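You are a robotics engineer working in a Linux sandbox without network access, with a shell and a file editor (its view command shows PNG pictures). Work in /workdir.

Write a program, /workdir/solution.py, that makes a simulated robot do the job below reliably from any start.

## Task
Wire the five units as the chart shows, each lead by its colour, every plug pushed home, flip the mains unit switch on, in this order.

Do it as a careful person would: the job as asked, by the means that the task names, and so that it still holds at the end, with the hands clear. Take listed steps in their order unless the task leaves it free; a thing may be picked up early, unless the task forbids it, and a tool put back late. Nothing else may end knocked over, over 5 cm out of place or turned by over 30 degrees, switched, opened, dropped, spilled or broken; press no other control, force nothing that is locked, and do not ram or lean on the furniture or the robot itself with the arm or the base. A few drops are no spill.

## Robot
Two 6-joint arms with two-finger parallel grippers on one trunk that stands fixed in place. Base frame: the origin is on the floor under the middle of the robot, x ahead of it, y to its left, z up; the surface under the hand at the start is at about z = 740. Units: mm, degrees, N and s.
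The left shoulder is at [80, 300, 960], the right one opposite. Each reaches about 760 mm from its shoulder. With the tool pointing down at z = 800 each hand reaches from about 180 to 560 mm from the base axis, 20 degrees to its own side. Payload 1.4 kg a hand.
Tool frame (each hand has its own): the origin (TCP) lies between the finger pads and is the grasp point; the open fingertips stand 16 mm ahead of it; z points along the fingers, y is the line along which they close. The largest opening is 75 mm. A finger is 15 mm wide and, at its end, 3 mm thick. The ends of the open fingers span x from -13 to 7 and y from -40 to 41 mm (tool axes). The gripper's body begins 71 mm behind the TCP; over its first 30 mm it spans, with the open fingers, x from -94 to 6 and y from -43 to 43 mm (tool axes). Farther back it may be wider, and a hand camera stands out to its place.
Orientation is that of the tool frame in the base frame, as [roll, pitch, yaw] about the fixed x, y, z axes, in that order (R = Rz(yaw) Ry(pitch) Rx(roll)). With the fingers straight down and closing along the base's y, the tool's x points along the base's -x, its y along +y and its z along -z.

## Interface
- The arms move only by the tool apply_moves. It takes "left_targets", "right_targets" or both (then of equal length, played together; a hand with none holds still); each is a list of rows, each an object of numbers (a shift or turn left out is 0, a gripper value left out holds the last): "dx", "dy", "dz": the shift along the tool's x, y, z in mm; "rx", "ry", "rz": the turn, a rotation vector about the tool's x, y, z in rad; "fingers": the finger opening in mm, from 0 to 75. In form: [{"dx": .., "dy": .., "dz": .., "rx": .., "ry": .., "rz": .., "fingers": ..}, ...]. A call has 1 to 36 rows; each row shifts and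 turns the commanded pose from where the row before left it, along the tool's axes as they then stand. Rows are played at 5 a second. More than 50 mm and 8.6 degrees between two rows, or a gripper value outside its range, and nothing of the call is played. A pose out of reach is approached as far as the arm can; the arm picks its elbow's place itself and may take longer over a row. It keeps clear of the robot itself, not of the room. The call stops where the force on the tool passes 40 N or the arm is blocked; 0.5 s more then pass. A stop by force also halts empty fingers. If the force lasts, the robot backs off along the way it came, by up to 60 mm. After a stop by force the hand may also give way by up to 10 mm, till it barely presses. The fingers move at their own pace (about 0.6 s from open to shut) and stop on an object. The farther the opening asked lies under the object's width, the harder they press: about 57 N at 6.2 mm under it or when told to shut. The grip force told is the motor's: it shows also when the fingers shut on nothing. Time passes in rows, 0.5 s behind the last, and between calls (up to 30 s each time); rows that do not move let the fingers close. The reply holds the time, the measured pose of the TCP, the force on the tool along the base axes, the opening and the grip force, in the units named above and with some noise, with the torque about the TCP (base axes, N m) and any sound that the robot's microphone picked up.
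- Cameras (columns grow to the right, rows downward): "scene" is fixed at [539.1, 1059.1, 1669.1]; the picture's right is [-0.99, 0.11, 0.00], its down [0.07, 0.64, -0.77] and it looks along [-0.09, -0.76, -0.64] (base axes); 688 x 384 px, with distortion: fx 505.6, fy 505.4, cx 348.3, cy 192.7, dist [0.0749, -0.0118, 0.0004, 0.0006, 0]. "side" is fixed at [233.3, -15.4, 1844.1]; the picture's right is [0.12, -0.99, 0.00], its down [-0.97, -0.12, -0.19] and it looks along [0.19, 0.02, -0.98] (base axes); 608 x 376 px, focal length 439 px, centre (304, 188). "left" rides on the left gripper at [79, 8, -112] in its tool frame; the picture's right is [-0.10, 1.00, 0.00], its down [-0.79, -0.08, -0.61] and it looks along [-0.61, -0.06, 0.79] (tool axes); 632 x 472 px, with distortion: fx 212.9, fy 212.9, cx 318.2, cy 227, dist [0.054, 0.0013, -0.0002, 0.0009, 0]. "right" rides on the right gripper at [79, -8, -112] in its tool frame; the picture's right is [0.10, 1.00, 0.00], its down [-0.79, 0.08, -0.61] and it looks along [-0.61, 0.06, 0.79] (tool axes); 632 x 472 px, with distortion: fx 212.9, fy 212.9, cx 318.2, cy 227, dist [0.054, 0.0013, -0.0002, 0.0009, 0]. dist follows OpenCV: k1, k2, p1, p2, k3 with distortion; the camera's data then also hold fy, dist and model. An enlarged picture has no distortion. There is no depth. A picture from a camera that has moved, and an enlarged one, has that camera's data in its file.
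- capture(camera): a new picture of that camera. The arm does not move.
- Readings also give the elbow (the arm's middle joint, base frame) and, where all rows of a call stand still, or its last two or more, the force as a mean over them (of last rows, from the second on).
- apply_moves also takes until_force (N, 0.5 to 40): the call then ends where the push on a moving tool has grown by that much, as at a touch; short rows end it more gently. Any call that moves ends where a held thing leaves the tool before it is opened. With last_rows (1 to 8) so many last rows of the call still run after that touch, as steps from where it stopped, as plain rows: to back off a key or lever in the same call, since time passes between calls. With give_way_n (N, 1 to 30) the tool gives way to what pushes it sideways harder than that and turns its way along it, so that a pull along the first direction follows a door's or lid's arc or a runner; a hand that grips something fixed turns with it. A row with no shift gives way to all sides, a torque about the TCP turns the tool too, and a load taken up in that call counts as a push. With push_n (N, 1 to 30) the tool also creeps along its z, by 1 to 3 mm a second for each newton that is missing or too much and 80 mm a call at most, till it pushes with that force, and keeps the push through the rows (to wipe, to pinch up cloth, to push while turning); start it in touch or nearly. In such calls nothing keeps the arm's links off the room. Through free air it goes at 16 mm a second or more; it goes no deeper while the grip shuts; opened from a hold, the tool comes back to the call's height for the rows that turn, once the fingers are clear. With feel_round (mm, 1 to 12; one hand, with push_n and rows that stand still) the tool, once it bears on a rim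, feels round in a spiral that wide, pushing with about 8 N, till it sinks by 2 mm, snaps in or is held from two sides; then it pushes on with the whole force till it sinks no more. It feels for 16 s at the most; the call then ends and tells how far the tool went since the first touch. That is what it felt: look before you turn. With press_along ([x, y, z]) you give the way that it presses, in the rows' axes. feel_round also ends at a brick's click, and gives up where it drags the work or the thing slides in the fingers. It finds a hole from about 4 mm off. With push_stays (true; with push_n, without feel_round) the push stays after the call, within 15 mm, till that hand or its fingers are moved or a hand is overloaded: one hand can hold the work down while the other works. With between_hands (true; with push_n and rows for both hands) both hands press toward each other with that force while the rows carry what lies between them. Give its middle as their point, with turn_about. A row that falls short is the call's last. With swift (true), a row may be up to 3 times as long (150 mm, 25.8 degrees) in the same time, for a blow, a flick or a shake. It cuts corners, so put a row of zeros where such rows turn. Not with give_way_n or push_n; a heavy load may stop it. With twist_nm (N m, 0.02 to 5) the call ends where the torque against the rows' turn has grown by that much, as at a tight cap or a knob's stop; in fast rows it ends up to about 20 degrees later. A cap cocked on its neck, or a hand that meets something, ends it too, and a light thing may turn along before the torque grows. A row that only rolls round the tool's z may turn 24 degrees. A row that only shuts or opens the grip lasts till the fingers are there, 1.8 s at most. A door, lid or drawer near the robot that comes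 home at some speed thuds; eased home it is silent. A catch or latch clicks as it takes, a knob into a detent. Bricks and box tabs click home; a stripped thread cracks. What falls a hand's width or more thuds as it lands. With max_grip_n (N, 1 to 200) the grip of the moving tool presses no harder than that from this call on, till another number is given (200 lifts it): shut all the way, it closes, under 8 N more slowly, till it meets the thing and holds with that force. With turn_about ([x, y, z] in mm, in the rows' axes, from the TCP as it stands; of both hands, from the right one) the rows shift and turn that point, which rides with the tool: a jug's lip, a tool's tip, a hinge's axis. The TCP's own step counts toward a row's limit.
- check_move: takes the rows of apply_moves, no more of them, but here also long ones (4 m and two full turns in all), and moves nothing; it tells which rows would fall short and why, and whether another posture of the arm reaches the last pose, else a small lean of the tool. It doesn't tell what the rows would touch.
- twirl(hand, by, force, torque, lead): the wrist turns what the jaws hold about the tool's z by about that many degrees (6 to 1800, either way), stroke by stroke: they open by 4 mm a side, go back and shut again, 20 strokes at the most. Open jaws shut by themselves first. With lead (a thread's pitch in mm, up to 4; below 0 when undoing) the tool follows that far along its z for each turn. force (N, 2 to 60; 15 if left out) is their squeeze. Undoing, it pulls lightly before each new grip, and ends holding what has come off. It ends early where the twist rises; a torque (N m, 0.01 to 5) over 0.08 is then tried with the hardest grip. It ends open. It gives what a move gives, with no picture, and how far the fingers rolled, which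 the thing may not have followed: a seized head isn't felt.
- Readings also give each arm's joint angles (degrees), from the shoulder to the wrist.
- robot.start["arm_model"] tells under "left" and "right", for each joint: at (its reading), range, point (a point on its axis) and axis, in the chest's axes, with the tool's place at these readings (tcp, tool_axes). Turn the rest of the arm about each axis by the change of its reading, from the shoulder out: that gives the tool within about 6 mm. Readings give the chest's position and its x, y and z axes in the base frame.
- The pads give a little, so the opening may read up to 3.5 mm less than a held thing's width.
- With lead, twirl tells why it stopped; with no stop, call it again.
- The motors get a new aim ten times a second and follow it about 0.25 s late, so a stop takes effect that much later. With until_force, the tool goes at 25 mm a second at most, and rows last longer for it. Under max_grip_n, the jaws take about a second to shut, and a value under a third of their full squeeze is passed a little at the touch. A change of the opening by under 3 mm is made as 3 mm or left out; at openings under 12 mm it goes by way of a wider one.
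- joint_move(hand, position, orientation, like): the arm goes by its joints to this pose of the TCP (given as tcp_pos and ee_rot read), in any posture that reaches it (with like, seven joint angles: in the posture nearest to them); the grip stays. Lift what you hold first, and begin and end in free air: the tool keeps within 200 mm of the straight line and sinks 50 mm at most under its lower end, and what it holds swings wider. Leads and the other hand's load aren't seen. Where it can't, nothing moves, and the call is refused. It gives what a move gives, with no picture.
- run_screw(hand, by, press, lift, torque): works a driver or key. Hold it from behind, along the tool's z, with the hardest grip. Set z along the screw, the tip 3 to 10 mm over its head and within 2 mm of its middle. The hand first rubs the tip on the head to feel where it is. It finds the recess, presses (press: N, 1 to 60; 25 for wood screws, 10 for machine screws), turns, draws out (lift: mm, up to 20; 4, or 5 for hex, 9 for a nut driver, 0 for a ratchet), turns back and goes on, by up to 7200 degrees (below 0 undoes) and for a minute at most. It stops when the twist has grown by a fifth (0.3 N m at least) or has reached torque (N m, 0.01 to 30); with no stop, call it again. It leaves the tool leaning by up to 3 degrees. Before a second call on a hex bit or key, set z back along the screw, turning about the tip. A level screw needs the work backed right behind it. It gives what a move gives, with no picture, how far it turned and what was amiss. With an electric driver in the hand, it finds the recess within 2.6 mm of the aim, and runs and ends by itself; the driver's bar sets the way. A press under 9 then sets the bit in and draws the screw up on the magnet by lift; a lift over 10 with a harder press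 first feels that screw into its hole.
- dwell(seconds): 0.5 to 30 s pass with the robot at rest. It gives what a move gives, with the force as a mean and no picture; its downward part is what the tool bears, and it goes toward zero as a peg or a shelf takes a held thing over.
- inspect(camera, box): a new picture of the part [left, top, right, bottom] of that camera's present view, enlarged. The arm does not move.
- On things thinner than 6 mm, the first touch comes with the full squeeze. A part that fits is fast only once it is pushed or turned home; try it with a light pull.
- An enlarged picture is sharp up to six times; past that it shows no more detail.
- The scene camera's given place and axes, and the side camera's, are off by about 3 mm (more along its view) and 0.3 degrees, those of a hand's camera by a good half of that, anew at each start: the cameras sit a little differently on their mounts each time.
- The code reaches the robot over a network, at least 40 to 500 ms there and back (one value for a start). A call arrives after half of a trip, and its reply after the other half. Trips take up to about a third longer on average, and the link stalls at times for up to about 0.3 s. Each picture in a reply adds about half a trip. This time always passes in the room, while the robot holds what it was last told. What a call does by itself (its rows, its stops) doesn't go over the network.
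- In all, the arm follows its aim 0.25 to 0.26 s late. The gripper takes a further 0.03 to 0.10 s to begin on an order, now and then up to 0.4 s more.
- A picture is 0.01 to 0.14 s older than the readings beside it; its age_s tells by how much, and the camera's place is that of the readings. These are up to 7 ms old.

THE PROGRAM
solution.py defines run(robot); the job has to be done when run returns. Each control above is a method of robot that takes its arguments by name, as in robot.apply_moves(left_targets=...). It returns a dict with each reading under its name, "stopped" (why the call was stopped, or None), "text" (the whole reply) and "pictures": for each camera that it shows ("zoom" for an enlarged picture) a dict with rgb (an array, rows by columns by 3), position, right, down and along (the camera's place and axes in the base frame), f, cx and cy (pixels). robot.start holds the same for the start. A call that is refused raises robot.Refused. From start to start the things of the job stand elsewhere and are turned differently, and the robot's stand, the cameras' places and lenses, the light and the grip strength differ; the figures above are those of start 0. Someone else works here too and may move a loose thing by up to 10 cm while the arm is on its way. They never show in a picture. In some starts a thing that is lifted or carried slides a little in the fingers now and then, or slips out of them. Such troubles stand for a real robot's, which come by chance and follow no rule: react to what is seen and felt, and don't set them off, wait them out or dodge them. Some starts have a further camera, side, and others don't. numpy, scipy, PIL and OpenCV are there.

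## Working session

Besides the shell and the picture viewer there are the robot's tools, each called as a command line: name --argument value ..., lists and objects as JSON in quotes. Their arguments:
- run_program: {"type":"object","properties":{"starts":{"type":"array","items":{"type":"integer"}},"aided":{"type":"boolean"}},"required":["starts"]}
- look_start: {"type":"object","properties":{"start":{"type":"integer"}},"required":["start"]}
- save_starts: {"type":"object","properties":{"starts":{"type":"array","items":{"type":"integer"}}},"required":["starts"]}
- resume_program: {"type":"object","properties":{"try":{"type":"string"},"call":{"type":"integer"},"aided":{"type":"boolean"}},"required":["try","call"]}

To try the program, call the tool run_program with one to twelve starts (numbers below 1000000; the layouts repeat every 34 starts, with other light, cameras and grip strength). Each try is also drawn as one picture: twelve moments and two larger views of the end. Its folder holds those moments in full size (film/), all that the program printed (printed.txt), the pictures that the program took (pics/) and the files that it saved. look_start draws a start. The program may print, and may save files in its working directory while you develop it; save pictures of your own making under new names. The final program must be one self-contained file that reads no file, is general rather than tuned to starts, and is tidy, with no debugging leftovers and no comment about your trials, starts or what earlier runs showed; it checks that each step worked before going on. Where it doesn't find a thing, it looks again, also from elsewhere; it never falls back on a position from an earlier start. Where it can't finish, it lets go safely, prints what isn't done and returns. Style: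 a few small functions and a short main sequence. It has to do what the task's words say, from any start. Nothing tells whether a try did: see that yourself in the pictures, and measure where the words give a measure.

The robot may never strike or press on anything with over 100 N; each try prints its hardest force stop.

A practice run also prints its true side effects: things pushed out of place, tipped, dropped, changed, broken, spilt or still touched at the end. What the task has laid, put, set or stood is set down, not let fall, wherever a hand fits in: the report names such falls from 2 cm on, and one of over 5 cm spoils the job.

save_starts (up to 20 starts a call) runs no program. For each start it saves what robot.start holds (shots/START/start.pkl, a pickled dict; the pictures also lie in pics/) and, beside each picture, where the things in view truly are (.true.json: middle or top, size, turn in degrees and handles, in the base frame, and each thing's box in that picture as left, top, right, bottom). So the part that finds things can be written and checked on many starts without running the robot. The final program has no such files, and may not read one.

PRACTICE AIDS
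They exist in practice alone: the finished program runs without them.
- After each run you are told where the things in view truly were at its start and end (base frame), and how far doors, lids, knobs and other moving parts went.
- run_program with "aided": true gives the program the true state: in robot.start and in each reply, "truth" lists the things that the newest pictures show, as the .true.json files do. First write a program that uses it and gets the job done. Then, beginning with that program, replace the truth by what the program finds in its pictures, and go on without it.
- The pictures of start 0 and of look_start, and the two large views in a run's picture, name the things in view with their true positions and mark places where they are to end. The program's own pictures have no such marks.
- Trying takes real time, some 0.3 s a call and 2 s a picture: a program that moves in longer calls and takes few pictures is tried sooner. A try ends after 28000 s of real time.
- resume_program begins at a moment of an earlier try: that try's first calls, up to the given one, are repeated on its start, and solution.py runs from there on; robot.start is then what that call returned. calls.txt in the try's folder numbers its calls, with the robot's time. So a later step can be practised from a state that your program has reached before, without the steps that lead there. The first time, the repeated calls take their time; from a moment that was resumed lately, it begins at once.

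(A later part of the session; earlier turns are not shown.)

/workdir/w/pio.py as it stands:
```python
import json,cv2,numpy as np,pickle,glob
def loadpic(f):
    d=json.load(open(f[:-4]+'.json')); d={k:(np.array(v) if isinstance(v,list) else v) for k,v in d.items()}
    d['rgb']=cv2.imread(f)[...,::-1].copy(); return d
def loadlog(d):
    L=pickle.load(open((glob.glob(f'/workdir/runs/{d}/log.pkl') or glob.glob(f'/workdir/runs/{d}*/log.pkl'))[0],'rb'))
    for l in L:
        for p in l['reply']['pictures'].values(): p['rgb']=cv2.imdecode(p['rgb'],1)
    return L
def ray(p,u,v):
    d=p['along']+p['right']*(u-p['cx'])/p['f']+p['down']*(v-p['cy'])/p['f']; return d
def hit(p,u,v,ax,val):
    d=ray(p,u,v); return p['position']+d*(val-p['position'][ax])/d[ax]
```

```bash
cd /workdir && cat src/b_view.py | head -0; cat src/d_find.py; cat w/dev.py w/ej.py
```

```text
# ---------------------------------------------------------------- finding things

def flat_poses(places):
    """Poses on the table from rows of x, y and heading."""
    poses = np.tile(shift(z=TABLE), (len(places), 1, 1))
    poses[:, :3, :3] = Rotation.from_euler("z", places[:, 2:], degrees=True).as_matrix()
    poses[:, :2, 3] = places[:, :2]
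    return poses


def guess_row(views):
    """The row's pose at which the units' colours fit the pictures best."""
    likes = [{colour: likeness(view.rgb, colour) for colour in CHART} for view in views]
    best = np.array([520.0, 0, 0])
    for span in ((160, 200, 20), (20, 25, 4), (5, 6, 1.5)):
        places = best + corners(*(np.linspace(-1, 1, count) for count in (17, 17, 7))) * span
        poses, score = flat_poses(places), 0
        for y, width, depth, top, colour in UNITS.values():
            across, fill = y + np.linspace(-0.47, 0.47, 5) * width, np.array([0.06, 0.5, 0.94])
            points = np.r_[corners(fill * depth, across, [top]), corners([0], across, fill * top)]
            for view, like in zip(views, likes):
                pixels = view.project(apply_all(poses, points))
                score = score + np.sqrt(0.05 + (sample(like[colour], pixels) * view.shows(pixels)).mean(1))
        best = places[score.argmax()]
    return flat_poses(best[None])[0]


def sight_row(views, expected, origin=(0, 0, 0), filled=(), doubt=10):
    """Where a hand camera sees the row's point that is expected at this pose, and the share of edges that match.

    The first view is the whole picture, the others are enlarged parts. The camera may be turned by some degrees
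    against its reading, and the row may be off by the doubt (mm)."""
    view, shape, spread = views[0], row_shape(origin, filled), (15, 15, 15, 3, 3, 3)
    edges = shape(apply(inv(expected), view.eye))[0]
    edges = edges[view.shows(view.project(apply(expected, edges))).any(1)][::2]
    best = expected, 0.0
    for attempt in range(1, 5) if len(edges) > 8 else ():
        pivot = frame(view.pose[:3, :3], view.eye + (expected[:3, 3] - view.eye) * 0.3)
        scatter = np.array([doubt, doubt, doubt, 3, 3, 3]) * (0.7 + 0.3 * attempt)
        pose = search(view, edges, expected, pivot, scatter, (3.5, 2.5, 1.8, 1.2))
        for reaches in ((6, 4, 3), (5, 3, 2)):
            pose, share = fit_edges([view], shape, pose, pose, spread, reaches)
        best = max(best, (pose, share), key=lambda fit: fit[1])
        if best[1] > 0.88:
            break
    return fit_edges(views, shape, best[0], best[0], spread, (4, 3, 2))


def sight_plug(view, colour, expected, scatter, blurs):
    """Where a close view shows a plug that is expected at this pose, and the share of its edges that match.

    A round plug may lie rolled onto a corner. The blurs (mm) say how coarsely the search begins and how it goes on."""
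    shape, scale, fits = plug_shape(colour), view.f[0] / norm(expected[:3, 3] - view.eye), []
    for roll in (0,) if colour == "blue" else (0, 22.5):
        start = expected @ turn(x=roll)
        edges = shape(apply(inv(start), view.eye))[0]
        pose = search(view, edges, start, start, scatter, scale * np.array(blurs), colour)
        fits.append(fit_edges([view], shape, pose, start, scatter, (6, 4, 3, 3)))
    return max(fits, key=lambda fit: fit[1])


def lead_fan(view, colour, plug, end, height):
    """Points on arcs about one end of a lying plug, in its frame, and how much each looks like its lead."""
    fan = np.multiply.outer(np.arange(16, 32, 5), np.exp(1j * np.linspace(-0.7, 0.7, 29)))
    points = np.stack([end * (SHOULDER + fan.real), fan.imag, np.full(fan.shape, height)], -1)
    return points, sample(cv2.GaussianBlur(likeness(view.rgb, colour), (0, 0), 3), view.project(apply(plug, points)))


def lies_reversed(view, colour, plug):
    """Whether the view shows a lead at the end of the plug where this pose has its pin, and none at the other."""
    front, back = (np.mean(like.max(1) - np.percentile(like, 20, axis=1))
                   for _, like in (lead_fan(view, colour, plug, end, -1) for end in (1, -1)))
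    note("  lead", round(float(front), 2), round(float(back), 2))
    return front > 0.6 and back < 0.25


def lead_aside(view, colour, plug):
    """How far to the side the lead has curved some way behind its plug."""
    points, like = lead_fan(view, colour, plug, -1, -4)
    note("  aside", round(np.average(points[-1, :, 1], weights=like[-1] ** 2 + 1e-3), 1))
    return np.average(points[-1, :, 1], weights=like[-1] ** 2 + 1e-3)


def plug_colour(view, plug):
    """The colour of a plug that is seen from behind, however deep in the hand's shade."""
    pixels = view.project(apply(plug, corners([-SHOULDER], np.arange(-4, 5), np.arange(-4, 5))))[None]
    rgb = np.median(sample(view.rgb.astype(np.float32), pixels), 1, keepdims=True)
    hue, tint, _ = cv2.cvtColor(rgb / 255, cv2.COLOR_RGB2HSV)[0, 0]
    return min(HUES, key=lambda colour: abs((hue - HUES[colour][0] + 180) % 360 - 180)) if tint > 0.48 else "white"


MAP_STEP = 2.0
MAP = np.stack(np.broadcast_arrays(*np.ogrid[150:680:MAP_STEP, -560:560:MAP_STEP], TABLE + 8), -1)


def colour_maps(views):
    """The table from above: how much each place looks like each lead's colour."""
    layers = np.zeros(MAP.shape[:2] + (len(CHART) + 1,), np.float32)
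    for view in views:
        pixels = view.project(MAP)
        shown = view.shows(pixels)
        for k, image in enumerate([likeness(view.rgb, colour) for colour in CHART] + [view.tone.min(-1)]):
            layers[shown, k] = sample(cv2.GaussianBlur(image, (0, 0), 0.6), pixels)[shown]
    maps = dict(zip(CHART, np.moveaxis(layers, -1, 0).copy()))
    brighter = cv2.morphologyEx(layers[..., -1], cv2.MORPH_TOPHAT, cv2.getStructuringElement(cv2.MORPH_ELLIPSE, (13, 13)))
    maps["white"] *= np.clip(brighter / 0.25 - 0.4, 0, 1)  # not the table's sheen
    return maps


def map_pixels(points):
    return (points[..., 1::-1] - MAP[0, 0, 1::-1]) / MAP_STEP


def crossed_leads(maps, loose):
    """The colours of the leads that another loose lead lies across, so that its map shows them cut in two."""
    parts = {}
    for colour, pose in loose:
        labels = cv2.connectedComponents((maps[colour] > 0.45).astype(np.uint8), connectivity=4)[1]
        on_plug = sample(labels.astype(np.float32), map_pixels(apply(pose, corners((-18, -9, 0), [0], [0]))).round()[None])
        parts[colour] = np.maximum(parts.get(colour, 0), labels * np.isin(labels, on_plug))
    beside = {colour: cv2.dilate((part > 0).astype(np.uint8), np.ones((5, 5))) > 0 for colour, part in parts.items()}
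    cuts = {(upper, lower) for upper, lower in itertools.permutations(parts, 2)
            if len(set(parts[lower][beside[upper]]) - {0}) > 1}
    return {lower for upper, lower in cuts if (lower, upper) not in cuts}


def stencils(angle):
    """Averaging masks about a plug's middle: its body, its boot, and the places round it that lack its colour."""
    a, b = (np.mgrid[-20:21, -20:21] * MAP_STEP)
    x, y = a * np.cos(angle) + b * np.sin(angle), b * np.cos(angle) - a * np.sin(angle)
    zones = [(x, -11, 11, y, -5, 5), (x, -26, -14, y, -2, 2), (x, -12, 12, y, 10, 15), (x, -12, 12, y, -15, -10),
             (x, 19, 32, abs(y), -1, 8), (x, -30, -19, abs(y), 6, 11)]
    masks = [np.clip(np.minimum.reduce([u - u0, u1 - u, v - v0, v1 - v]) / MAP_STEP + 0.5, 0, 1)
             for u, u0, u1, v, v0, v1 in zones]
    return [(mask / mask.sum()).astype(np.float32) for mask in masks]


HEADINGS = np.arange(-180, 180, 10)
STENCILS = np.array([stencils(np.radians(angle)) for angle in HEADINGS])


def plug_candidates(image, others):
    """The places of a colour map that could be a plug, as (score, pose). Other leads may lie across it."""
    cells = np.argwhere((cv2.blur(image, (5, 5)) > 0.35) & (cv2.blur(image, (19, 19)) < 0.7))
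    own, other = (np.lib.stride_tricks.sliding_window_view(np.pad(layer, 20), (41, 41))[tuple(cells.T)]
                  for layer in (image, np.minimum(others, 1 - image)))
    body, boot, *around = np.tensordot(STENCILS, own, ((2, 3), (1, 2))).transpose(1, 2, 0)
    body_covered, boot_covered = np.tensordot(STENCILS[:, :2], other, ((2, 3), (1, 2))).transpose(1, 2, 0)
    body, boot = body + 0.6 * body_covered, boot + 0.5 * boot_covered
    scores = body + 0.6 * np.minimum(boot, body) - 0.6 * np.max(around, 0) - np.mean(around, 0)
    return [(score.max(), shift(*MAP[tuple(cell)][:2], TABLE + RADIUS) @ turn(z=HEADINGS[score.argmax()]))
            for cell, score in zip(cells, scores) if score.max() > 0.8]


def best_plugs(candidates, count):
    """The best candidates that lie apart."""
    found = []
    for score, pose in sorted(candidates, key=lambda candidate: -candidate[0]):
        if len(found) < count and all(apart(pose, other) > 22 for _, other in found):
            found.append((score, pose))
    return found
import time, pickle
np.set_printoptions(precision=2,suppress=True,linewidth=200)
LOG=[]
def d6(v): return np.asarray(v)*[1,1,1,57.3,57.3,57.3]
class Logged:
    """records every call"""
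    def __init__(s,robot): s.r=robot; s.start=robot.start; s.Refused=robot.Refused; s.tag=''
    def __getattr__(s,n):
        def f(**k):
            r=getattr(s.r,n)(**k); c=dict(r)
            c['pictures']=pack(r)
            LOG.append(dict(call=n,args=k,tag=s.tag,reply=c))
            return r
        return f
def pack(r): return {k:{**v,'rgb':cv2.imencode('.jpg',v['rgb'],[1,97,cv2.IMWRITE_JPEG_SAMPLING_FACTOR,cv2.IMWRITE_JPEG_SAMPLING_FACTOR_444])[1]} for k,v in r.get('pictures',{}).items()}
def save_log(robot):
    pickle.dump([dict(call='start',args={},tag='',reply={**robot.start,'pictures':pack(robot.start)})]+LOG,open('log.pkl','wb'))
def extra(r):
    return ' | '.join(l for l in r['text'].split('\n') if not l.startswith(('left','right','chest','clock')))
def show(tag,a):
    print(len(LOG),tag,a.reply['clock'],a.pose[:3,3],a.reply[a.hand+'_ee_rot'],'F',a.force,a.reply[a.hand+'_wrist_torque'],a.opening,a.stopped or '',extra(a.reply))
def run(robot):
    robot=Logged(robot); t0=time.time()
    try: main(robot)
    finally: save_log(robot); print('real',round(time.time()-t0))


def clock():
    return next((l['reply']['clock'] for l in LOG[::-1] if 'clock' in l['reply']),0)
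def note(*a):
    with open('notes.txt','a') as f: _print(len(LOG),'t%.0f'%clock(),*[str(x).replace('np.float64','').replace('np.float32','') for x in a],file=f)
_print=print
def print(*a):
    _print(*a)
    with open('notes.txt','a') as f: _print(*a,file=f)
def tag(arm,*a): arm.robot.tag=a
def true_plugs(things):
    out=[]
    for t in things:
        if t['name'].endswith(' plug'):
            c=t['name'].split()[0]; P=frame(rotm([0,0,np.radians(t['yaw']+90)]),t['centre'])@shift(t['size'][2]/2-PIN[c]-13); out.append((c,P,t))
    return out
def note_survey(bench,arms,found):
    T=[p for l in LOG[-8:] for p in true_plugs(l['reply'].get('truth',[]) or []) if l['tag'][:1]==('survey',)]
    s=''
    for c in CHART:
        for k,(score,P) in enumerate(best_plugs(found[c],len(bench.free(c))+1)):
            s+=' %s%s(%.0f,%.0f|%.0f %.2f'%('' if k<len(bench.free(c)) else '~',c[0],*P[:2,3],heading(P),score)
            m=[Q for n,Q,t in T if n==c]
            if m and k<len(bench.free(c)):
                Q=min(m,key=lambda Q:apart(P,Q)); e=d6(gap(P,Q))
                if norm(e[:2])>10 or abs(e[5])>15 or abs(e[2])>3: s+=' !%.0f,%.0f,%.0f|%.0f'%(*e[:3],e[5])
            s+=')'
    note('survey',s)
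def note_fit(bench,arm,colour,socket,mouth,held,plug,ps,share):
    T=[t for c,P,t in true_plugs(LOG[-1]['reply'].get('truth',[]) or []) if c==colour and t['centre'][2]>760]
    T=sorted(T,key=lambda t:abs(t['centre'][1]-bench.mouth(socket)[1,3]))[:1]
    note('fit',round(ps,2),round(share,2),'tip',d6(gap(inv(mouth)@plug@shift(13+PIN[colour]),np.eye(4))).round(1),'dheld',d6(gap(inv(held)@inv(arm.pose)@plug,np.eye(4))).round(1),[(t['centre'],t['yaw'],t['tilt']) for t in T])
def note_reply(arm,reply): arm.force=np.array(reply[arm.hand+'_ft_force']); arm.reply=reply
def note_step(s):
    note("==",s.colour,s.plug[:2,3],round(heading(s.plug)),s.socket,s.arm.hand,d6(gap(s.grip@inv(frame(DOWN)),np.eye(4)))[3:],"" if s.spot is None else (s.spot[:2,3],round(heading(s.spot)),'LEAD'*int(by_lead(s.grip))))
```

```bash
cd /workdir && cat src/f_job.py
```

```text
# ---------------------------------------------------------------- looking over the table

# Places of a hand: x, y (to its own side), z, and how far it leans back.
LOOKOUTS = [(260, 210, 1017, 12), (330, 120, 980, 5), (250, 390, 1000, 8), (370, 260, 950, 0)]
PARK = (280, 390, 990, 10)


class Trouble(Exception):
    """A step did not work out."""


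def station(arm, x, y, z, tilt):
    return shift(x, y * arm.side, z) @ turn(y=-tilt) @ frame(DOWN)


def look_over(arm, lookout):
    """The whole picture from a lookout, and its middle enlarged."""
    arm.travel(station(arm, *lookout))
    if arm.opening > 3:
        arm.grip(0)
    views = [arm.look(), arm.zoom(apply(arm.pose, (0, 0, 280)), 2)]
    arm.hide_in(*views)
    return views


def find_row(arms):
    """The row's pose, from where each hand's camera finds itself against the row."""
    for lookout in LOOKOUTS:
        sights = [look_over(arm, lookout) for arm in arms]
        guess = guess_row([views[0] for views in sights])
        fits = [sight_row(views, guess, doubt=20) for views in sights]
        note("row", [round(share, 2) for _, share in fits])
        if min(share for _, share in fits) > 0.75:
            read = np.array([arm.pose[:2, 3] @ (1, 1j) for arm in arms])
            seen = np.array([(inv(row) @ arm.pose)[:2, 3] @ (1, 1j) for arm, (row, _) in zip(arms, fits)])
            yaw = np.angle((read[0] - read[1]) / (seen[0] - seen[1]))
            origin = read.mean() - seen.mean() * np.exp(1j * yaw)
            note("row", origin, np.degrees(yaw))
            return shift(origin.real, origin.imag, TABLE) @ turn(z=np.degrees(yaw))
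    raise Trouble("the units were not found")


def survey(bench, arms, lookout):
    """Note where the leads and their loose plugs lie now."""
    found, bench.maps = {colour: [] for colour in CHART}, dict.fromkeys(CHART, 0)
    for arm in arms:
        tag(arm, "survey", set(bench.filled), bench.row)
        views = look_over(arm, lookout)
        row, share = sight_row(views, bench.row, filled=bench.filled)
        for view in views:
            view.move(bench.row @ inv(row) if share > 0.65 else np.eye(4))
            for box in bench.boxes():
                view.hide(apply(bench.row, corners(*box.T)))
        maps = {colour: image * (MAP[..., 1] * arm.side > -110) for colour, image in colour_maps(views).items()}
        for colour, image in maps.items():
            bench.maps[colour] = np.maximum(bench.maps[colour], image * (MAP[..., 1] * arm.side >= 0))
            found[colour] += [bench.judge(colour, score, pose)
                              for score, pose in plug_candidates(image, sum(maps.values()) - image)
                              if pose[1, 3] * arm.side > -70]
    bench.loose = [(colour, pose) for colour in CHART
                   for score, pose in best_plugs(found[colour], len(bench.free(colour))) if score > 1.0]
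    note_survey(bench, arms, found)


# ---------------------------------------------------------------- taking and laying down a plug

COARSE, FINE = (1.5, 0.9, 0.55, 0.3), (0.5, 0.35, 0.25, 0.18)


def holds(arm, grip):
    least, most = (0.5, 11) if by_lead(grip) else (11.3, 15.5)
    return least < arm.opening < most


def make_room(arms, arm, poses):
    """Take the other arm aside if this one is to come near the middle."""
    if min(apply(pose, point)[1] * arm.side for pose in poses for point in (arm.wrist, (0, 0, 0))) < 90:
        other = arms[arm is arms[0]]
        other.travel(station(other, *PARK))


def hover(arm, colour, plug, grip, height, doubt):
    """Bring the open hand over a lying plug. Gives the view from there and the plug's pose in it, or None."""
    tag(arm, "hover", colour, plug, grip)
    arm.settle(shift(z=height) @ plug @ grip, fingers=OPENING)
    view, seen, share = arm.zoom(plug[:3, 3], 4), None, 0.0
    for wide in doubt * np.array([1, 1.4, 1.8]):
        if share < 0.8:
            fit = sight_plug(view, colour, plug, (wide, wide, doubt / 2, 5, 3, doubt * 0.8), COARSE)
            seen, share = max((seen, share), fit, key=lambda fit: fit[1]) if seen is not None else fit
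    note("hover", round(share, 2), d6(gap(seen, plug)).round(1))
    return view, shift(*seen[:3, 3]) @ turn(z=heading(seen)) if share > 0.6 else None


def spot_plug(bench, step):
    """Make sure of a plug from close by. Gives its pose as the hand's camera sees it."""
    colour, plug, _, arm, grip, _ = step
    view, seen = hover(arm, colour, shift(z=-5) @ plug, grip, 41, 10)
    if seen is None:
        bench.blanks.append((colour, plug))
        raise Trouble("no plug where one was seen")
    if lies_reversed(view, colour, seen):
        bench.turned.append((colour, shift(*plug[:3, 3]) @ turn(z=heading(seen) + 180)))
        raise Trouble("the plug lies the other way round")
    if by_lead(grip):
        return seen @ shift(y=lead_aside(view, colour, seen))
    _, nearer = hover(arm, colour, seen, grip, 21, 4)
    return seen if nearer is None else nearer


def take(bench, step):
    """Come down round a plug and grip it; failing that, come down behind it and comb other leads off it."""
    _, plug, _, arm, grip, _ = step
    arm.travel(shift(z=110) @ plug @ grip)
    for behind in (0, 24, 42):
        if behind and not bench.fits(arm, np.array([plug @ shift(-behind) @ grip])).all():
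            break
        seen = spot_plug(bench, step)
        tag(arm, "take")
        stops = [shift(*arm.sag[:2], z) @ seen @ shift(-back - 3) @ grip
                 for z, back in ((21, behind), (-9, behind), (-9, 0))]
        arm.play(through([arm.aim, *stops], 4))
        if behind:
            arm.glide(shift(*(seen @ grip - arm.pose)[:2, 3]) @ arm.aim, 4)
        if abs(grip[2, 1]) > 0.1:  # leaning fingers would leave the table as they close
            arm.play(arm.shake([shift(z=-4) @ arm.aim] * 8, 0.7, 0.3), 10 if by_lead(grip) else 19)
        note("take", behind, d6(gap(arm.pose, seen @ grip)).round(1))
        arm.grip(0)
        note("width", arm.opening)
        if holds(arm, grip):
            return seen
        arm.grip(OPENING)
        arm.glide(shift(z=45) @ arm.aim, 10)
    raise Trouble("the fingers did not close on the plug")


def sight_held(arm, colour, grip):
    """The pose, in the tool's frame, of a plug that has just been gripped."""
    tag(arm, "held", colour, grip)
    expected = arm.pose @ inv(grip)
    view = arm.zoom(apply(expected, (15, 0, 0)), 4)
    plug, share = sight_plug(view, colour, expected, (3, 1.5, 2, 5, 3, 1.5), FINE)
    note("held", round(share, 2), d6(gap(inv(expected) @ plug, np.eye(4))).round(1))
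    if plug_colour(view, plug) != colour:
        raise Trouble("the fingers hold another plug")
    return inv(arm.pose) @ plug


def follow(arm, grip, stops):
    """Take a plug through these poses, a stretch at a time. Gives False if the hand is held back on the way."""
    poses = through([arm.aim, *(pose @ grip for pose in stops)], 14)
    for first in range(0, len(poses), 5):
        arm.play(poses[first:first + 5])
        if not holds(arm, grip):
            raise Trouble("the plug slipped out of the fingers")
        if arm.held_back(24):
            note("SNAG", (arm.aim - arm.pose)[:3, 3].round())
            ease(arm)
            return False
    return True


def carry(bench, arm, grip, start, end):
    """Carry a plug low over the table; if it catches in a lead's loop, lift it out of that."""
    tag(arm, "carry")
    low = bench.route(start, end)
    if not (follow(arm, grip, low)
            or follow(arm, grip, bench.route(arm.pose @ inv(grip), end, 2.5 * CARRY)[:3] + low[2:])):
        raise Trouble("the plug was held back on its way")


def let_go(arm, back=0):
    """Open the fingers and rise."""
    arm.grip(OPENING)
    arm.glide(shift(-back, 0, 50) @ arm.aim, 12)
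    arm.glide(shift(-back, 0, 55) @ arm.aim, 30)


def recover(bench, arm):
    """Lay down what the hand holds, clear of the units, and rise."""
    tag(arm, "recover")
    ease(arm)
    if 0.5 < arm.opening < OPENING - 4:
        tips = apply(arm.pose, (0, 0, 16))
        back = np.clip(apply(inv(bench.row), tips)[0] + 110, 0, 110) if tips[2] > TABLE + 15 else 0
        arm.glide(shift(-back) @ arm.aim, 8)
        arm.glide(shift(z=TABLE - 12 - tips[2]) @ arm.aim, 6)
    let_go(arm, 10)


# ---------------------------------------------------------------- plugging in

def sight_fit(bench, arm, colour, socket, mouth, held):
    """Look at the socket and at the plug in the hand. Gives the socket's mouth as seen, the plug in the tool's frame
    and the tool's pose at which the plug's tip just enters."""
    tag(arm, "fit", colour, socket, mouth, held)
    expected = arm.pose @ held
    whole, near = arm.look(), arm.zoom(apply(expected, (15, 0, 0)), 4)
    plug, plug_share = fit_edges([near], plug_shape(colour), expected, expected, (0.7, 0.5, 0.5, 3, 1, 0.5), (5, 3, 3))
    slid, slid_share = sight_plug(near, colour, expected, (3, 1, 2, 5, 5, 1), FINE)
    if slid_share > plug_share + 0.15:
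        note("slid", plug_share, slid_share)
        plug, plug_share = slid, slid_share
    arm.hide_in(whole, near)
    for view in (whole, near):
        view.hide(apply(plug, corners((-40, SHOULDER), (-8, 8), (-8, 8))))
        view.hide(apply(plug, corners((0, SHOULDER + PIN[colour]), (-4, 4), (-4, 4))))
    mouth, share = sight_row([whole, near], mouth, (0, SOCKETS[socket], SOCKET_Z), bench.filled, doubt=5)
    note_fit(bench, arm, colour, socket, mouth, held, plug, plug_share, share)
    if share < 0.5 or plug_share < 0.3:
        raise Trouble("the plug or its socket was not seen")
    held = inv(arm.pose) @ plug
    way = gap(before(mouth, colour, 0) @ inv(unrolled(held)), arm.pose)
    way[:3] = bench.row[:3, :3] @ mouth[:3, :3].T @ way[:3]
    return mouth, held, moved(arm.pose, way)


def press(arm, bases, point, axis, forces, rock=0):
    """Push on a point of the tool with these forces in turn, rocking it by that torque (N mm) so that it can't jam."""
    torques = RANDOM.uniform(-1, 1, (len(bases), 3)) * (0.5, 1, 1) * rock
    torques[-1] = 0
    poses = [arm.pressing(base, point, axis * force, torque) for base, force, torque in zip(bases, forces, torques)]
    arm.play(arm.shake(poses[:-1], 0.9, 0.7) + poses[-1:])


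def advance(arm, start, axis, force, give=0.25):
    """How far the tool has gone along the axis, without what the arm gives (mm for each N) under that force."""
    return (arm.pose - start)[:3, 3] @ axis - give * force * (not arm.stopped)


def feel_in(arm, entry, axis, tip, wide):
    """Rub the pin over its socket's mouth, then push. Gives whether it went in."""
    tag(arm, "feel")
    start, depths = moved(entry, arm.sag), [0]
    rub = np.interp(np.linspace(0, 4, 17), range(5), (0, -1, 0, 1, 0))
    for force, heights in ((3, [0] * 9), (3, rub * wide), (8, [0] * 7), (13, [0] * 9)):
        base = shift(*axis * depths[-1]) @ start
        press(arm, [shift(z=height) @ base for height in heights], tip, axis, [force] * len(heights), 25 * (force - 3))
        depths.append(advance(arm, entry, axis, force))
        note("  feel", force, round(depths[-1], 1), d6(gap(arm.pose, entry)).round(1), arm.force, arm.sounds)
    return "snap" in arm.sounds or depths[-1] > np.clip(depths[1] + 1.8, 2.5, 7)


def push_home(arm, grip, entry, axis, tip):
    """Push a pin that has entered ever harder, till it snaps home. Gives whether it did."""
    tag(arm, "push")
    depth = advance(arm, entry, axis, 13)
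    for peak in (16, 19, 22, 25, 28, 30, 30, 30, 32, 32, 32, 32):
        if "snap" in arm.sounds or not holds(arm, grip):
            break
        rest = min(peak, 17)
        forces = [rest, peak, peak, peak, rest, rest, peak, peak, peak, rest, rest]
        press(arm, [shift(*axis * depth) @ moved(entry, arm.sag)] * len(forces), tip, axis, forces, 450)
        depth = advance(arm, entry, axis, rest)
        note("  push", peak, round(depth, 1), d6(gap(arm.pose, entry)).round(1), arm.force, arm.sounds, (arm.stopped or "")[25:60])
    ease(arm)
    return "snap" in arm.sounds


def ease(arm):
    """Stop pushing."""
    arm.play([arm.pose])
    arm.play([arm.pose])


def plug_in(bench, step, held):
    """Line the held plug up with its socket by sight and push it home."""
    colour, _, socket, arm, grip, _ = step
    mouth, axis = shift(z=-5) @ bench.mouth(socket), bench.row[:3, 0]
    entry = before(mouth, colour, 0) @ inv(unrolled(held))
    arm.sag = np.zeros(6)
    arm.sounds.discard("snap")
    for distances, aside, wide in (((22, 5), 0, 3), ((8, 5), 1.5, 6), ((8, 5), -1.5, 6), ((14, 5), 0, 8)):
        for distance in distances:
            arm.settle(shift(*-axis * distance) @ entry)
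            if arm.held_back(22) or not holds(arm, grip):
                raise Trouble("the plug was lost or held back before its socket")
            mouth, held, entry = sight_fit(bench, arm, colour, socket, mouth, held)
        tip, entry = apply(held, (SHOULDER + PIN[colour], 0, 0)), shift(y=aside) @ entry
        if feel_in(arm, entry, axis, tip, wide):
            home = push_home(arm, grip, entry, axis, tip)
            if home or advance(arm, entry, axis, 0) > 5:
                note("HOME" if home else "NO SNAP")
                bench.filled.add(socket)
                bench.unsure |= set() if home else {socket}
                return let_go(arm, 20)
        note("MISS")
        ease(arm)
    raise Trouble("the plug did not go in")


def sight_seated(bench, arm, colour, socket, grip):
    """Look down on a socket. Gives its mouth as seen, and the plug in it or None."""
    tag(arm, "seated", colour, socket)
    mouth, place = shift(z=-5) @ bench.mouth(socket), before(np.eye(4), colour, -0.7 * PIN[colour])
    arm.settle(shift(z=36) @ mouth @ place @ grip, fingers=OPENING)
    whole, near = arm.look(), arm.zoom((mouth @ place)[:3, 3], 4)
    arm.hide_in(whole, near)
    mouth, share = sight_row([whole, near], mouth, (0, SOCKETS[socket], SOCKET_Z), bench.filled)
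    if share < 0.5:
        raise Trouble("the socket was not seen")
    plug, share = sight_plug(near, colour, mouth @ place, (PIN[colour] / 2, 0.7, 0.7, 5, 3, 2), COARSE)
    note("seated", socket, round(share, 2), d6(gap(inv(mouth) @ plug @ shift(SHOULDER), np.eye(4))).round(1))
    return mouth, plug if share > 0.55 and norm((inv(mouth) @ plug)[1:3, 3]) < 6 else None


def secure(bench, arms, socket, arm, grip):
    """Look at a plug that may not be home, and push it in with a fresh grip if it stands out."""
    colour, axis = colour_of(socket), bench.row[:3, 0]
    over = shift(z=100) @ before(bench.mouth(socket), colour, 0) @ grip
    make_room(arms, arm, [over])
    arm.travel(over)
    mouth, plug = sight_seated(bench, arm, colour, socket, grip)
    if plug is None:
        bench.filled.remove(socket)
    elif apply(inv(mouth) @ plug, (SHOULDER, 0, 0))[0] < -2:
        goal = shift(*plug[:3, 3]) @ frame(mouth[:3, :3]) @ grip
        arm.settle(shift(z=20) @ goal)
        arm.glide(moved(shift(z=-2) @ goal, arm.sag), 4)
        arm.grip(0)
        note("regrip", d6(gap(arm.pose, goal)).round(1), arm.opening)
        arm.sounds.discard("snap")
        if holds(arm, grip):
            _, held, entry = sight_fit(bench, arm, colour, socket, mouth, sight_held(arm, colour, grip))
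            push_home(arm, grip, entry, axis, apply(held, (SHOULDER + PIN[colour], 0, 0)))
        if "snap" not in arm.sounds:
            raise Trouble("the plug is not home")
    bench.unsure.remove(socket)


def handle(bench, arms, step):
    """Take a plug and put it into its socket or on the spot."""
    colour, plug, socket, arm, grip, spot = step
    end = before(bench.mouth(socket), colour, 25) if spot is None else spot
    note_step(step)
    make_room(arms, arm, [plug @ grip, end @ grip])
    seen = take(bench, step)
    held = sight_held(arm, colour, grip) if spot is None else None
    carry(bench, arm, grip, seen, end)
    if spot is None:
        plug_in(bench, step, held)
    else:
        arm.glide(shift(z=-14) @ spot @ grip, 6)
        let_go(arm)


def try_plug(bench, arms, step):
    try:
        handle(bench, arms, step)
        bench.setbacks[step.colour] = 0
        bench.turned.clear()
    except Trouble as trouble:
        print(f"{step.colour} lead: {trouble}")
        bench.setbacks[step.colour] += 1
        recover(bench, step.arm)


def try_socket(bench, arms, socket):
    options = pushers(bench, arms, colour_of(socket), socket)
    arm, grip = options[bench.setbacks[socket] % len(options)]
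    try:
        secure(bench, arms, socket, arm, grip)
    except Trouble as trouble:
        print(f"{socket} socket: {trouble}")
        bench.setbacks[socket] += 1
    let_go(arm, 20)


def wire(bench, arms):
    """Handle plug after plug, with a new look over the table before each. After a pop, check all that are in."""
    misses = 0
    for _ in range(LIMIT):
        if any("pop" in arm.sounds for arm in arms):
            note("POP")
            bench.unsure |= bench.filled
        for arm in arms:
            arm.sounds.clear()
        if bench.unsure:
            try_socket(bench, arms, min(bench.unsure, key=lambda socket: (bench.setbacks[socket], SOCKETS[socket])))
        elif len(bench.filled) < len(SOCKETS) and misses <= 2 * len(LOOKOUTS):
            survey(bench, arms, LOOKOUTS[misses % len(LOOKOUTS)])
            step = next_step(bench, arms)
            misses = 0 if step else misses + 1
            if step:
                try_plug(bench, arms, step)
            elif misses == len(LOOKOUTS):
                bench.blanks.clear()
    missing = sorted(set(SOCKETS) - bench.filled | bench.unsure)
    if missing:
        raise Trouble(f"no plug is home in {', '.join(missing)}, and the switch is left off")


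LIMIT = 45

# ---------------------------------------------------------------- the switch

KNOB, THROW = (45.0, 0.0, 87.0), 9.0  # the middle of the knob's way in the row's frame; on is to the right


def sight_knob(bench, arm, height):
    """Look at the switch. Gives the middle of its way as the hand's camera sees it, and where along it the knob is."""
    tag(arm, "knob")
    middle = bench.row @ shift(*KNOB)
    arm.settle(shift(-45, 0, height) @ middle @ grasp(42), fingers=40)
    views = [arm.look(), arm.zoom(middle[:3, 3], 3)]
    arm.hide_in(*views)
    seen, share = sight_row(views, middle, KNOB, bench.filled)
    across = np.arange(-24.0, 25)
    points = apply(seen, corners([-7], across, (-3, 0, 3)))
    red = sample(likeness(views[1].rgb, "red"), views[1].project(points)[None]).reshape(-1, 3).mean(1)
    note("knob", round(share, 2), round(float(red.sum()), 1), round(red @ across / (red.sum() + 1e-6), 1), d6(gap(seen, middle)))
    if share < 0.55 or red.sum() < 5:
        return None, None
    way = bench.row[:3, :3] @ seen[:3, :3].T @ (seen - arm.pose)[:3, 3]
    return frame(bench.row[:3, :3], arm.pose[:3, 3] + way), red @ across / red.sum()


def slide_knob(arm, start, axis, way):
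    """Grip the knob at this pose of the tool and push it ever harder, till it has gone its way and stands."""
    arm.settle(shift(z=25) @ start)
    arm.glide(moved(shift(z=-3) @ start, arm.sag), 4)
    arm.grip(0)
    note("knob grip", d6(gap(arm.pose, start)), arm.opening)
    start, gone = arm.pose, [0, 0]
    for peak in (6, 10, 14, 18, 22, 26, 30) if 7 < arm.opening < 16 else ():
        forces = [min(peak, 17), *[peak] * 4, *[min(peak, 17)] * 2]
        press(arm, [shift(*axis * gone[-1]) @ start] * len(forces), (0, 0, 9), axis, forces)
        gone.append(advance(arm, start, axis, forces[-1], give=0.6))
        note("  slide", peak, round(gone[-1], 1), d6(gap(arm.pose, start)).round(1), arm.force, arm.stopped)
        if gone[-2] > way - 3 and gone[-1] - gone[-2] < 1.5:
            break
    ease(arm)
    arm.grip(40)
    arm.glide(shift(z=40) @ arm.aim, 12)


def switch_on(bench, arms):
    """Slide the knob over till it is seen at the end of its way."""
    middle, grip = bench.row @ shift(*KNOB), grasp(42)
    arm = arms[int(middle[1, 3] < 0)]
    make_room(arms, arm, [middle @ grip])
    arm.travel(shift(-45, 0, 70) @ middle @ grip)
    for height in (35, 35, 45, 28, 55, 35):
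        middle, place = sight_knob(bench, arm, height)
        if middle is not None and place < 1 - THROW:
            return
        if middle is not None:
            slide_knob(arm, middle @ shift(y=place) @ grip, -bench.row[:3, 1], place + THROW)
    raise Trouble("the switch was not seen to be on")


def main(robot):
    arms = [Arm(robot, "left"), Arm(robot, "right")]
    try:
        bench = Bench(find_row(arms))
        wire(bench, arms)
        switch_on(bench, arms)
        print("All plugs are home and the switch is on.")
    except Trouble as trouble:
        print(f"Not done: {trouble}.")
    for arm in arms:
        arm.travel(station(arm, *PARK))
```

```bash
cd /workdir && cat w/dv.py w/fv.py w/ef2.py w/ed.py w/sum.py; ls runs | tail -30; nproc
```

```text
import sys; sys.path.insert(0,'/workdir/w')
from pio import *; from mont import mont; from tr import truth
np.set_printoptions(precision=2,suppress=True,linewidth=200)
for f in sorted(glob.glob('/workdir/src/*.py')): exec(compile(open(f).read(),f,'exec'))
def note(*a): pass
tag=note_reply=note_step=note_fit=note_survey=note
def rpose(r,h): return frame(Rotation.from_euler('xyz',r[h+'_ee_rot'],degrees=True).as_matrix(),r[h+'_tcp_pos'])
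def d6(v): return np.asarray(v)*[1,1,1,57.3,57.3,57.3]
def draw(view,items,box=None,sc=1,text=''):
    im=cv2.resize(view.rgb[...,::-1],None,fx=sc,fy=sc,interpolation=cv2.INTER_CUBIC); im=(255*(im/255)**.8).astype(np.uint8)
    for shape,X,col in items:
        E,_=shape(apply(inv(X),view.eye)); P=apply(X,E); uv=view.project(P); uv=uv[view.shows(uv).all(1)]
        for a,b in (uv+.5)*sc-.5: cv2.line(im,tuple((a*16).astype(int).tolist()),tuple((b*16).astype(int).tolist()),col,1,cv2.LINE_AA,4)
    if box is not None: im=im[int(box[1]*sc):int(box[3]*sc),int(box[0]*sc):int(box[2]*sc)].copy()
    cv2.putText(im,text,(3,14),0,.5,(0,255,255),1,cv2.LINE_AA)
    return im
def views(L):
    last={}
    for i,l in enumerate(L):
        r=l['reply']
        if 'left_tcp_pos' in r: last=r
        if l['call'] in('capture','inspect'):
            h=l['args']['camera']; v=View(list(r['pictures'].values())[0]); v.i=i; v.tag=l['tag']; v.call=l['call']; v.hand=h; v.truth=r.get('truth'); v.last=last
            if h in('left','right'):
                v.tool=rpose(last,h); v.width=last[h+'_width']
            yield v
def mask(v):
    for p in hand_parts(v.width): v.hide(apply(v.tool,p))
    return v
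def true_plug(t):
    c=t['name'].split()[0]
    return frame(rotm([0,0,np.radians(t['yaw']+90)]),t['centre'])@turn(y=90-t["tilt"])@shift(t['size'][2]/2-PIN[c]-13)
def true_row(L):
    for l in L:
        for t in l['reply'].get('truth') or []:
            if 'switch' in t['name'] and t['now']<.5: return shift(t['centre'][0]-45,t['centre'][1]-8.5,740)
def fits(L):
    V=list(views(L))
    for a,b in zip(V,V[1:]):
        if a.tag and a.tag[0]=='fit' and a.call=='capture' and b.call=='inspect': yield a,b
class Fake:
    def __init__(s,L): s.start=L[0]['reply']
def aims(L):
    """yields (i, call, hand, aim, pose, arm) for each move"""
    R=Fake(L); arms={h:Arm(R,h) for h in('left','right')}
    for i,l in enumerate(L):
        a=l['args']; r=l['reply']
        if l['call']=='joint_move': h=a['hand']; arms[h].aim=frame(Rotation.from_euler('xyz',a['orientation'],degrees=True).as_matrix(),a['position'])
        elif l['call']=='apply_moves':
            h='left' if 'left_targets' in a else 'right'
            for row in a[h+'_targets']: arms[h].aim=arms[h].aim@nudge(np.array([row.get(k,0) for k in('dx','dy','dz','rx','ry','rz')],float))
        else: continue
        arms[h].read(r); yield i,l,arms[h]
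from dv import *
# fv.py run,idx.. : zoom at a fit with the fitted plug and row drawn
ims=[]
for a in sys.argv[1:]:
  run,*idx=a.split(','); L=loadlog(run); idx=[int(i) for i in idx]; F=list(fits(L))
  for i in idx:
    whole,near=min(F,key=lambda f:abs(f[1].i-i)); _,colour,socket,mouth,held=whole.tag; e=near.tool@held
    plug,ps=fit_edges([near],plug_shape(colour),e,e,(0.7,.5,.5,3,1,.5),(5,3,3))
    for v in(whole,near):
        mask(v); v.hide(apply(plug,corners((-40,SHOULDER),(-8,8),(-8,8)))); v.hide(apply(plug,corners((0,SHOULDER+PIN[colour]),(-4,4),(-4,4))))
    o=(0,SOCKETS[socket],SOCKET_Z); m,sh=sight_row([whole,near],mouth,o,(),5); near.hidden[:]=0
    ims.append(draw(near,[(plug_shape(colour),plug,(255,0,255)),(row_shape(o,()),m,(0,255,0))],box=(216,116,416,316),sc=1.89,text=f'{run} {near.i} {ps:.2f} {sh:.2f}'))
cv2.imwrite('w/m.png',mont(ims,4))
import re,glob,sys,numpy as np,collections
np.set_printoptions(precision=1,suppress=True,linewidth=200)
R=collections.defaultdict(list); first=[]
for f in sorted(sum((glob.glob('runs/'+a+'*/notes.txt') for a in sys.argv[1:]),[])):
    c=None; last=None
    for l in open(f):
        if ' == ' in l: c=l.split()[3]; n=0
        m=re.search(r'fit (\S+) (\S+) tip \[(.*?)\] dheld.*\[\(\[(.*?)\], (\S+), (\S+)\)\]',l)
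        if m:
            tip=np.array(m[3].split(),float); tilt=float(m[6]); yaw=float(m[5]); last=(tip,tilt,yaw,float(m[1]),f[5:16],l.split()[0])
        if 'feel 8' in l and last: 
            tip,tilt,yaw,ps,run,i=last
            rev=yaw>0; t=(90-tilt)*(-1 if rev else 1)
            if abs(abs(yaw)-90)<15: R[c].append((tip[4]-t,tip[5]-(yaw%180-90),ps,run,i,n))
            n+=1
for c,v in R.items():
    e=np.array([x[0] for x in v if x[5]==0]); print(c,len(e),'pitch err',np.percentile(e,[0,5,25,50,75,95,100]),'yaw',np.percentile([x[1] for x in v if x[5]==0],[5,50,95]),[(round(x[0],1),x[2],x[3][4:],x[4]) for x in v if abs(x[0])>3.5 and x[5]==0])
import re
def sub(f,a,b):
    f='/workdir/src/'+f+'.py' if '/' not in f else f
    s=open(f).read(); assert s.count(a)==1,(f,a,s.count(a)); open(f,'w').write(s.replace(a,b))
def put(f,name,new):
    """replace a top-level def or a method"""
    f='/workdir/src/'+f+'.py' if '/' not in f else f
    s=open(f).read(); m=re.search(r'^( *)def '+name+r'\(.*\n(?:(?:\1 +.*)?\n)*',s,re.M); assert m,name
    old=m.group(0); tail=old[len(old.rstrip('\n')):]
    open(f,'w').write(s[:m.start()]+new.strip('\n')+tail+s[m.end():])
import sys,re,glob
for d in sorted(sum((glob.glob('/workdir/runs/'+a+'*') for a in sys.argv[1:]),[])):
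    print('##',d[-12:]); out=''
    for l in open((glob.glob(d+'/**/notes.txt',recursive=True)+[d+'/printed.txt'])[0]):
        p=l.split()
        if not p: continue
        if not p[0].isdigit():
            if not l.startswith(' '): out+=' <'+l.strip()[:70]+'>'
            continue
        k=p[2]
        if k=='==':
            m=re.match(r'.*== (\w+) \[(.*?)\] (\S+) (\w+) (\w+) \[(.*?)\](.*)',l); print(out) if out else 0
            out='%s %s %s/%s (%s|%s) g%s%s:'%(p[0],m[1][0],m[4],m[5][0],','.join(x.rstrip('.') for x in m[2].split()),m[3],','.join('%.0f'%float(x) for x in m[6].split()),(' MOVE'+' LEAD'*('LEAD' in l)) if m[7].strip() else '')
        elif k=='hover': out+=' h'+p[3]
        elif k=='take': out+=(' COMB'+p[3] if p[3]!='0' else '')
        elif k=='width': out+=' w'+p[-1]
        elif k=='lead': out+=' L%s/%s'%(p[-2],p[-1]) if float(p[-2])>.3 or float(p[-1])<.4 else ''
        elif k=='slide': out+=' s%s:%s'%(p[3],p[4])
        elif k=='knob': out+=' '+' '.join(p[2:6])[:24] if p[3]!='grip' else ' w'+p[-1]
        elif k=='held': out+=' H'+p[3]
        elif k=='fit': out+=' f%s/%s'%(p[3][1:],p[4][1:])
        elif k=='slid': out+=' SLID'
        elif k=='feel': out+=' '+p[4]+('*' if 'snap' in l else '')
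        elif k=='push': out+=' p%s:%s'%(p[3],p[4])+('*' if 'snap' in l else '')+('!' if 'blocked' in l or 'force' in l else '')
        elif k in('survey','settle','row'): pass
        else: out+=' '+' '.join(p[2:5])[:40]
    print(out)
015_start1
016_start0
016_start1
016_start2
016_start3
017_start3
018_start10
018_start14
018_start18
018_start2
018_start3
018_start5
018_start6
018_start7
019_start12
019_start13
019_start15
019_start16
019_start17
019_start4
019_start8
019_start9
020_start17
020_start19
020_start20
020_start22
020_start23
020_start24
020_start25
020_start26
2
```

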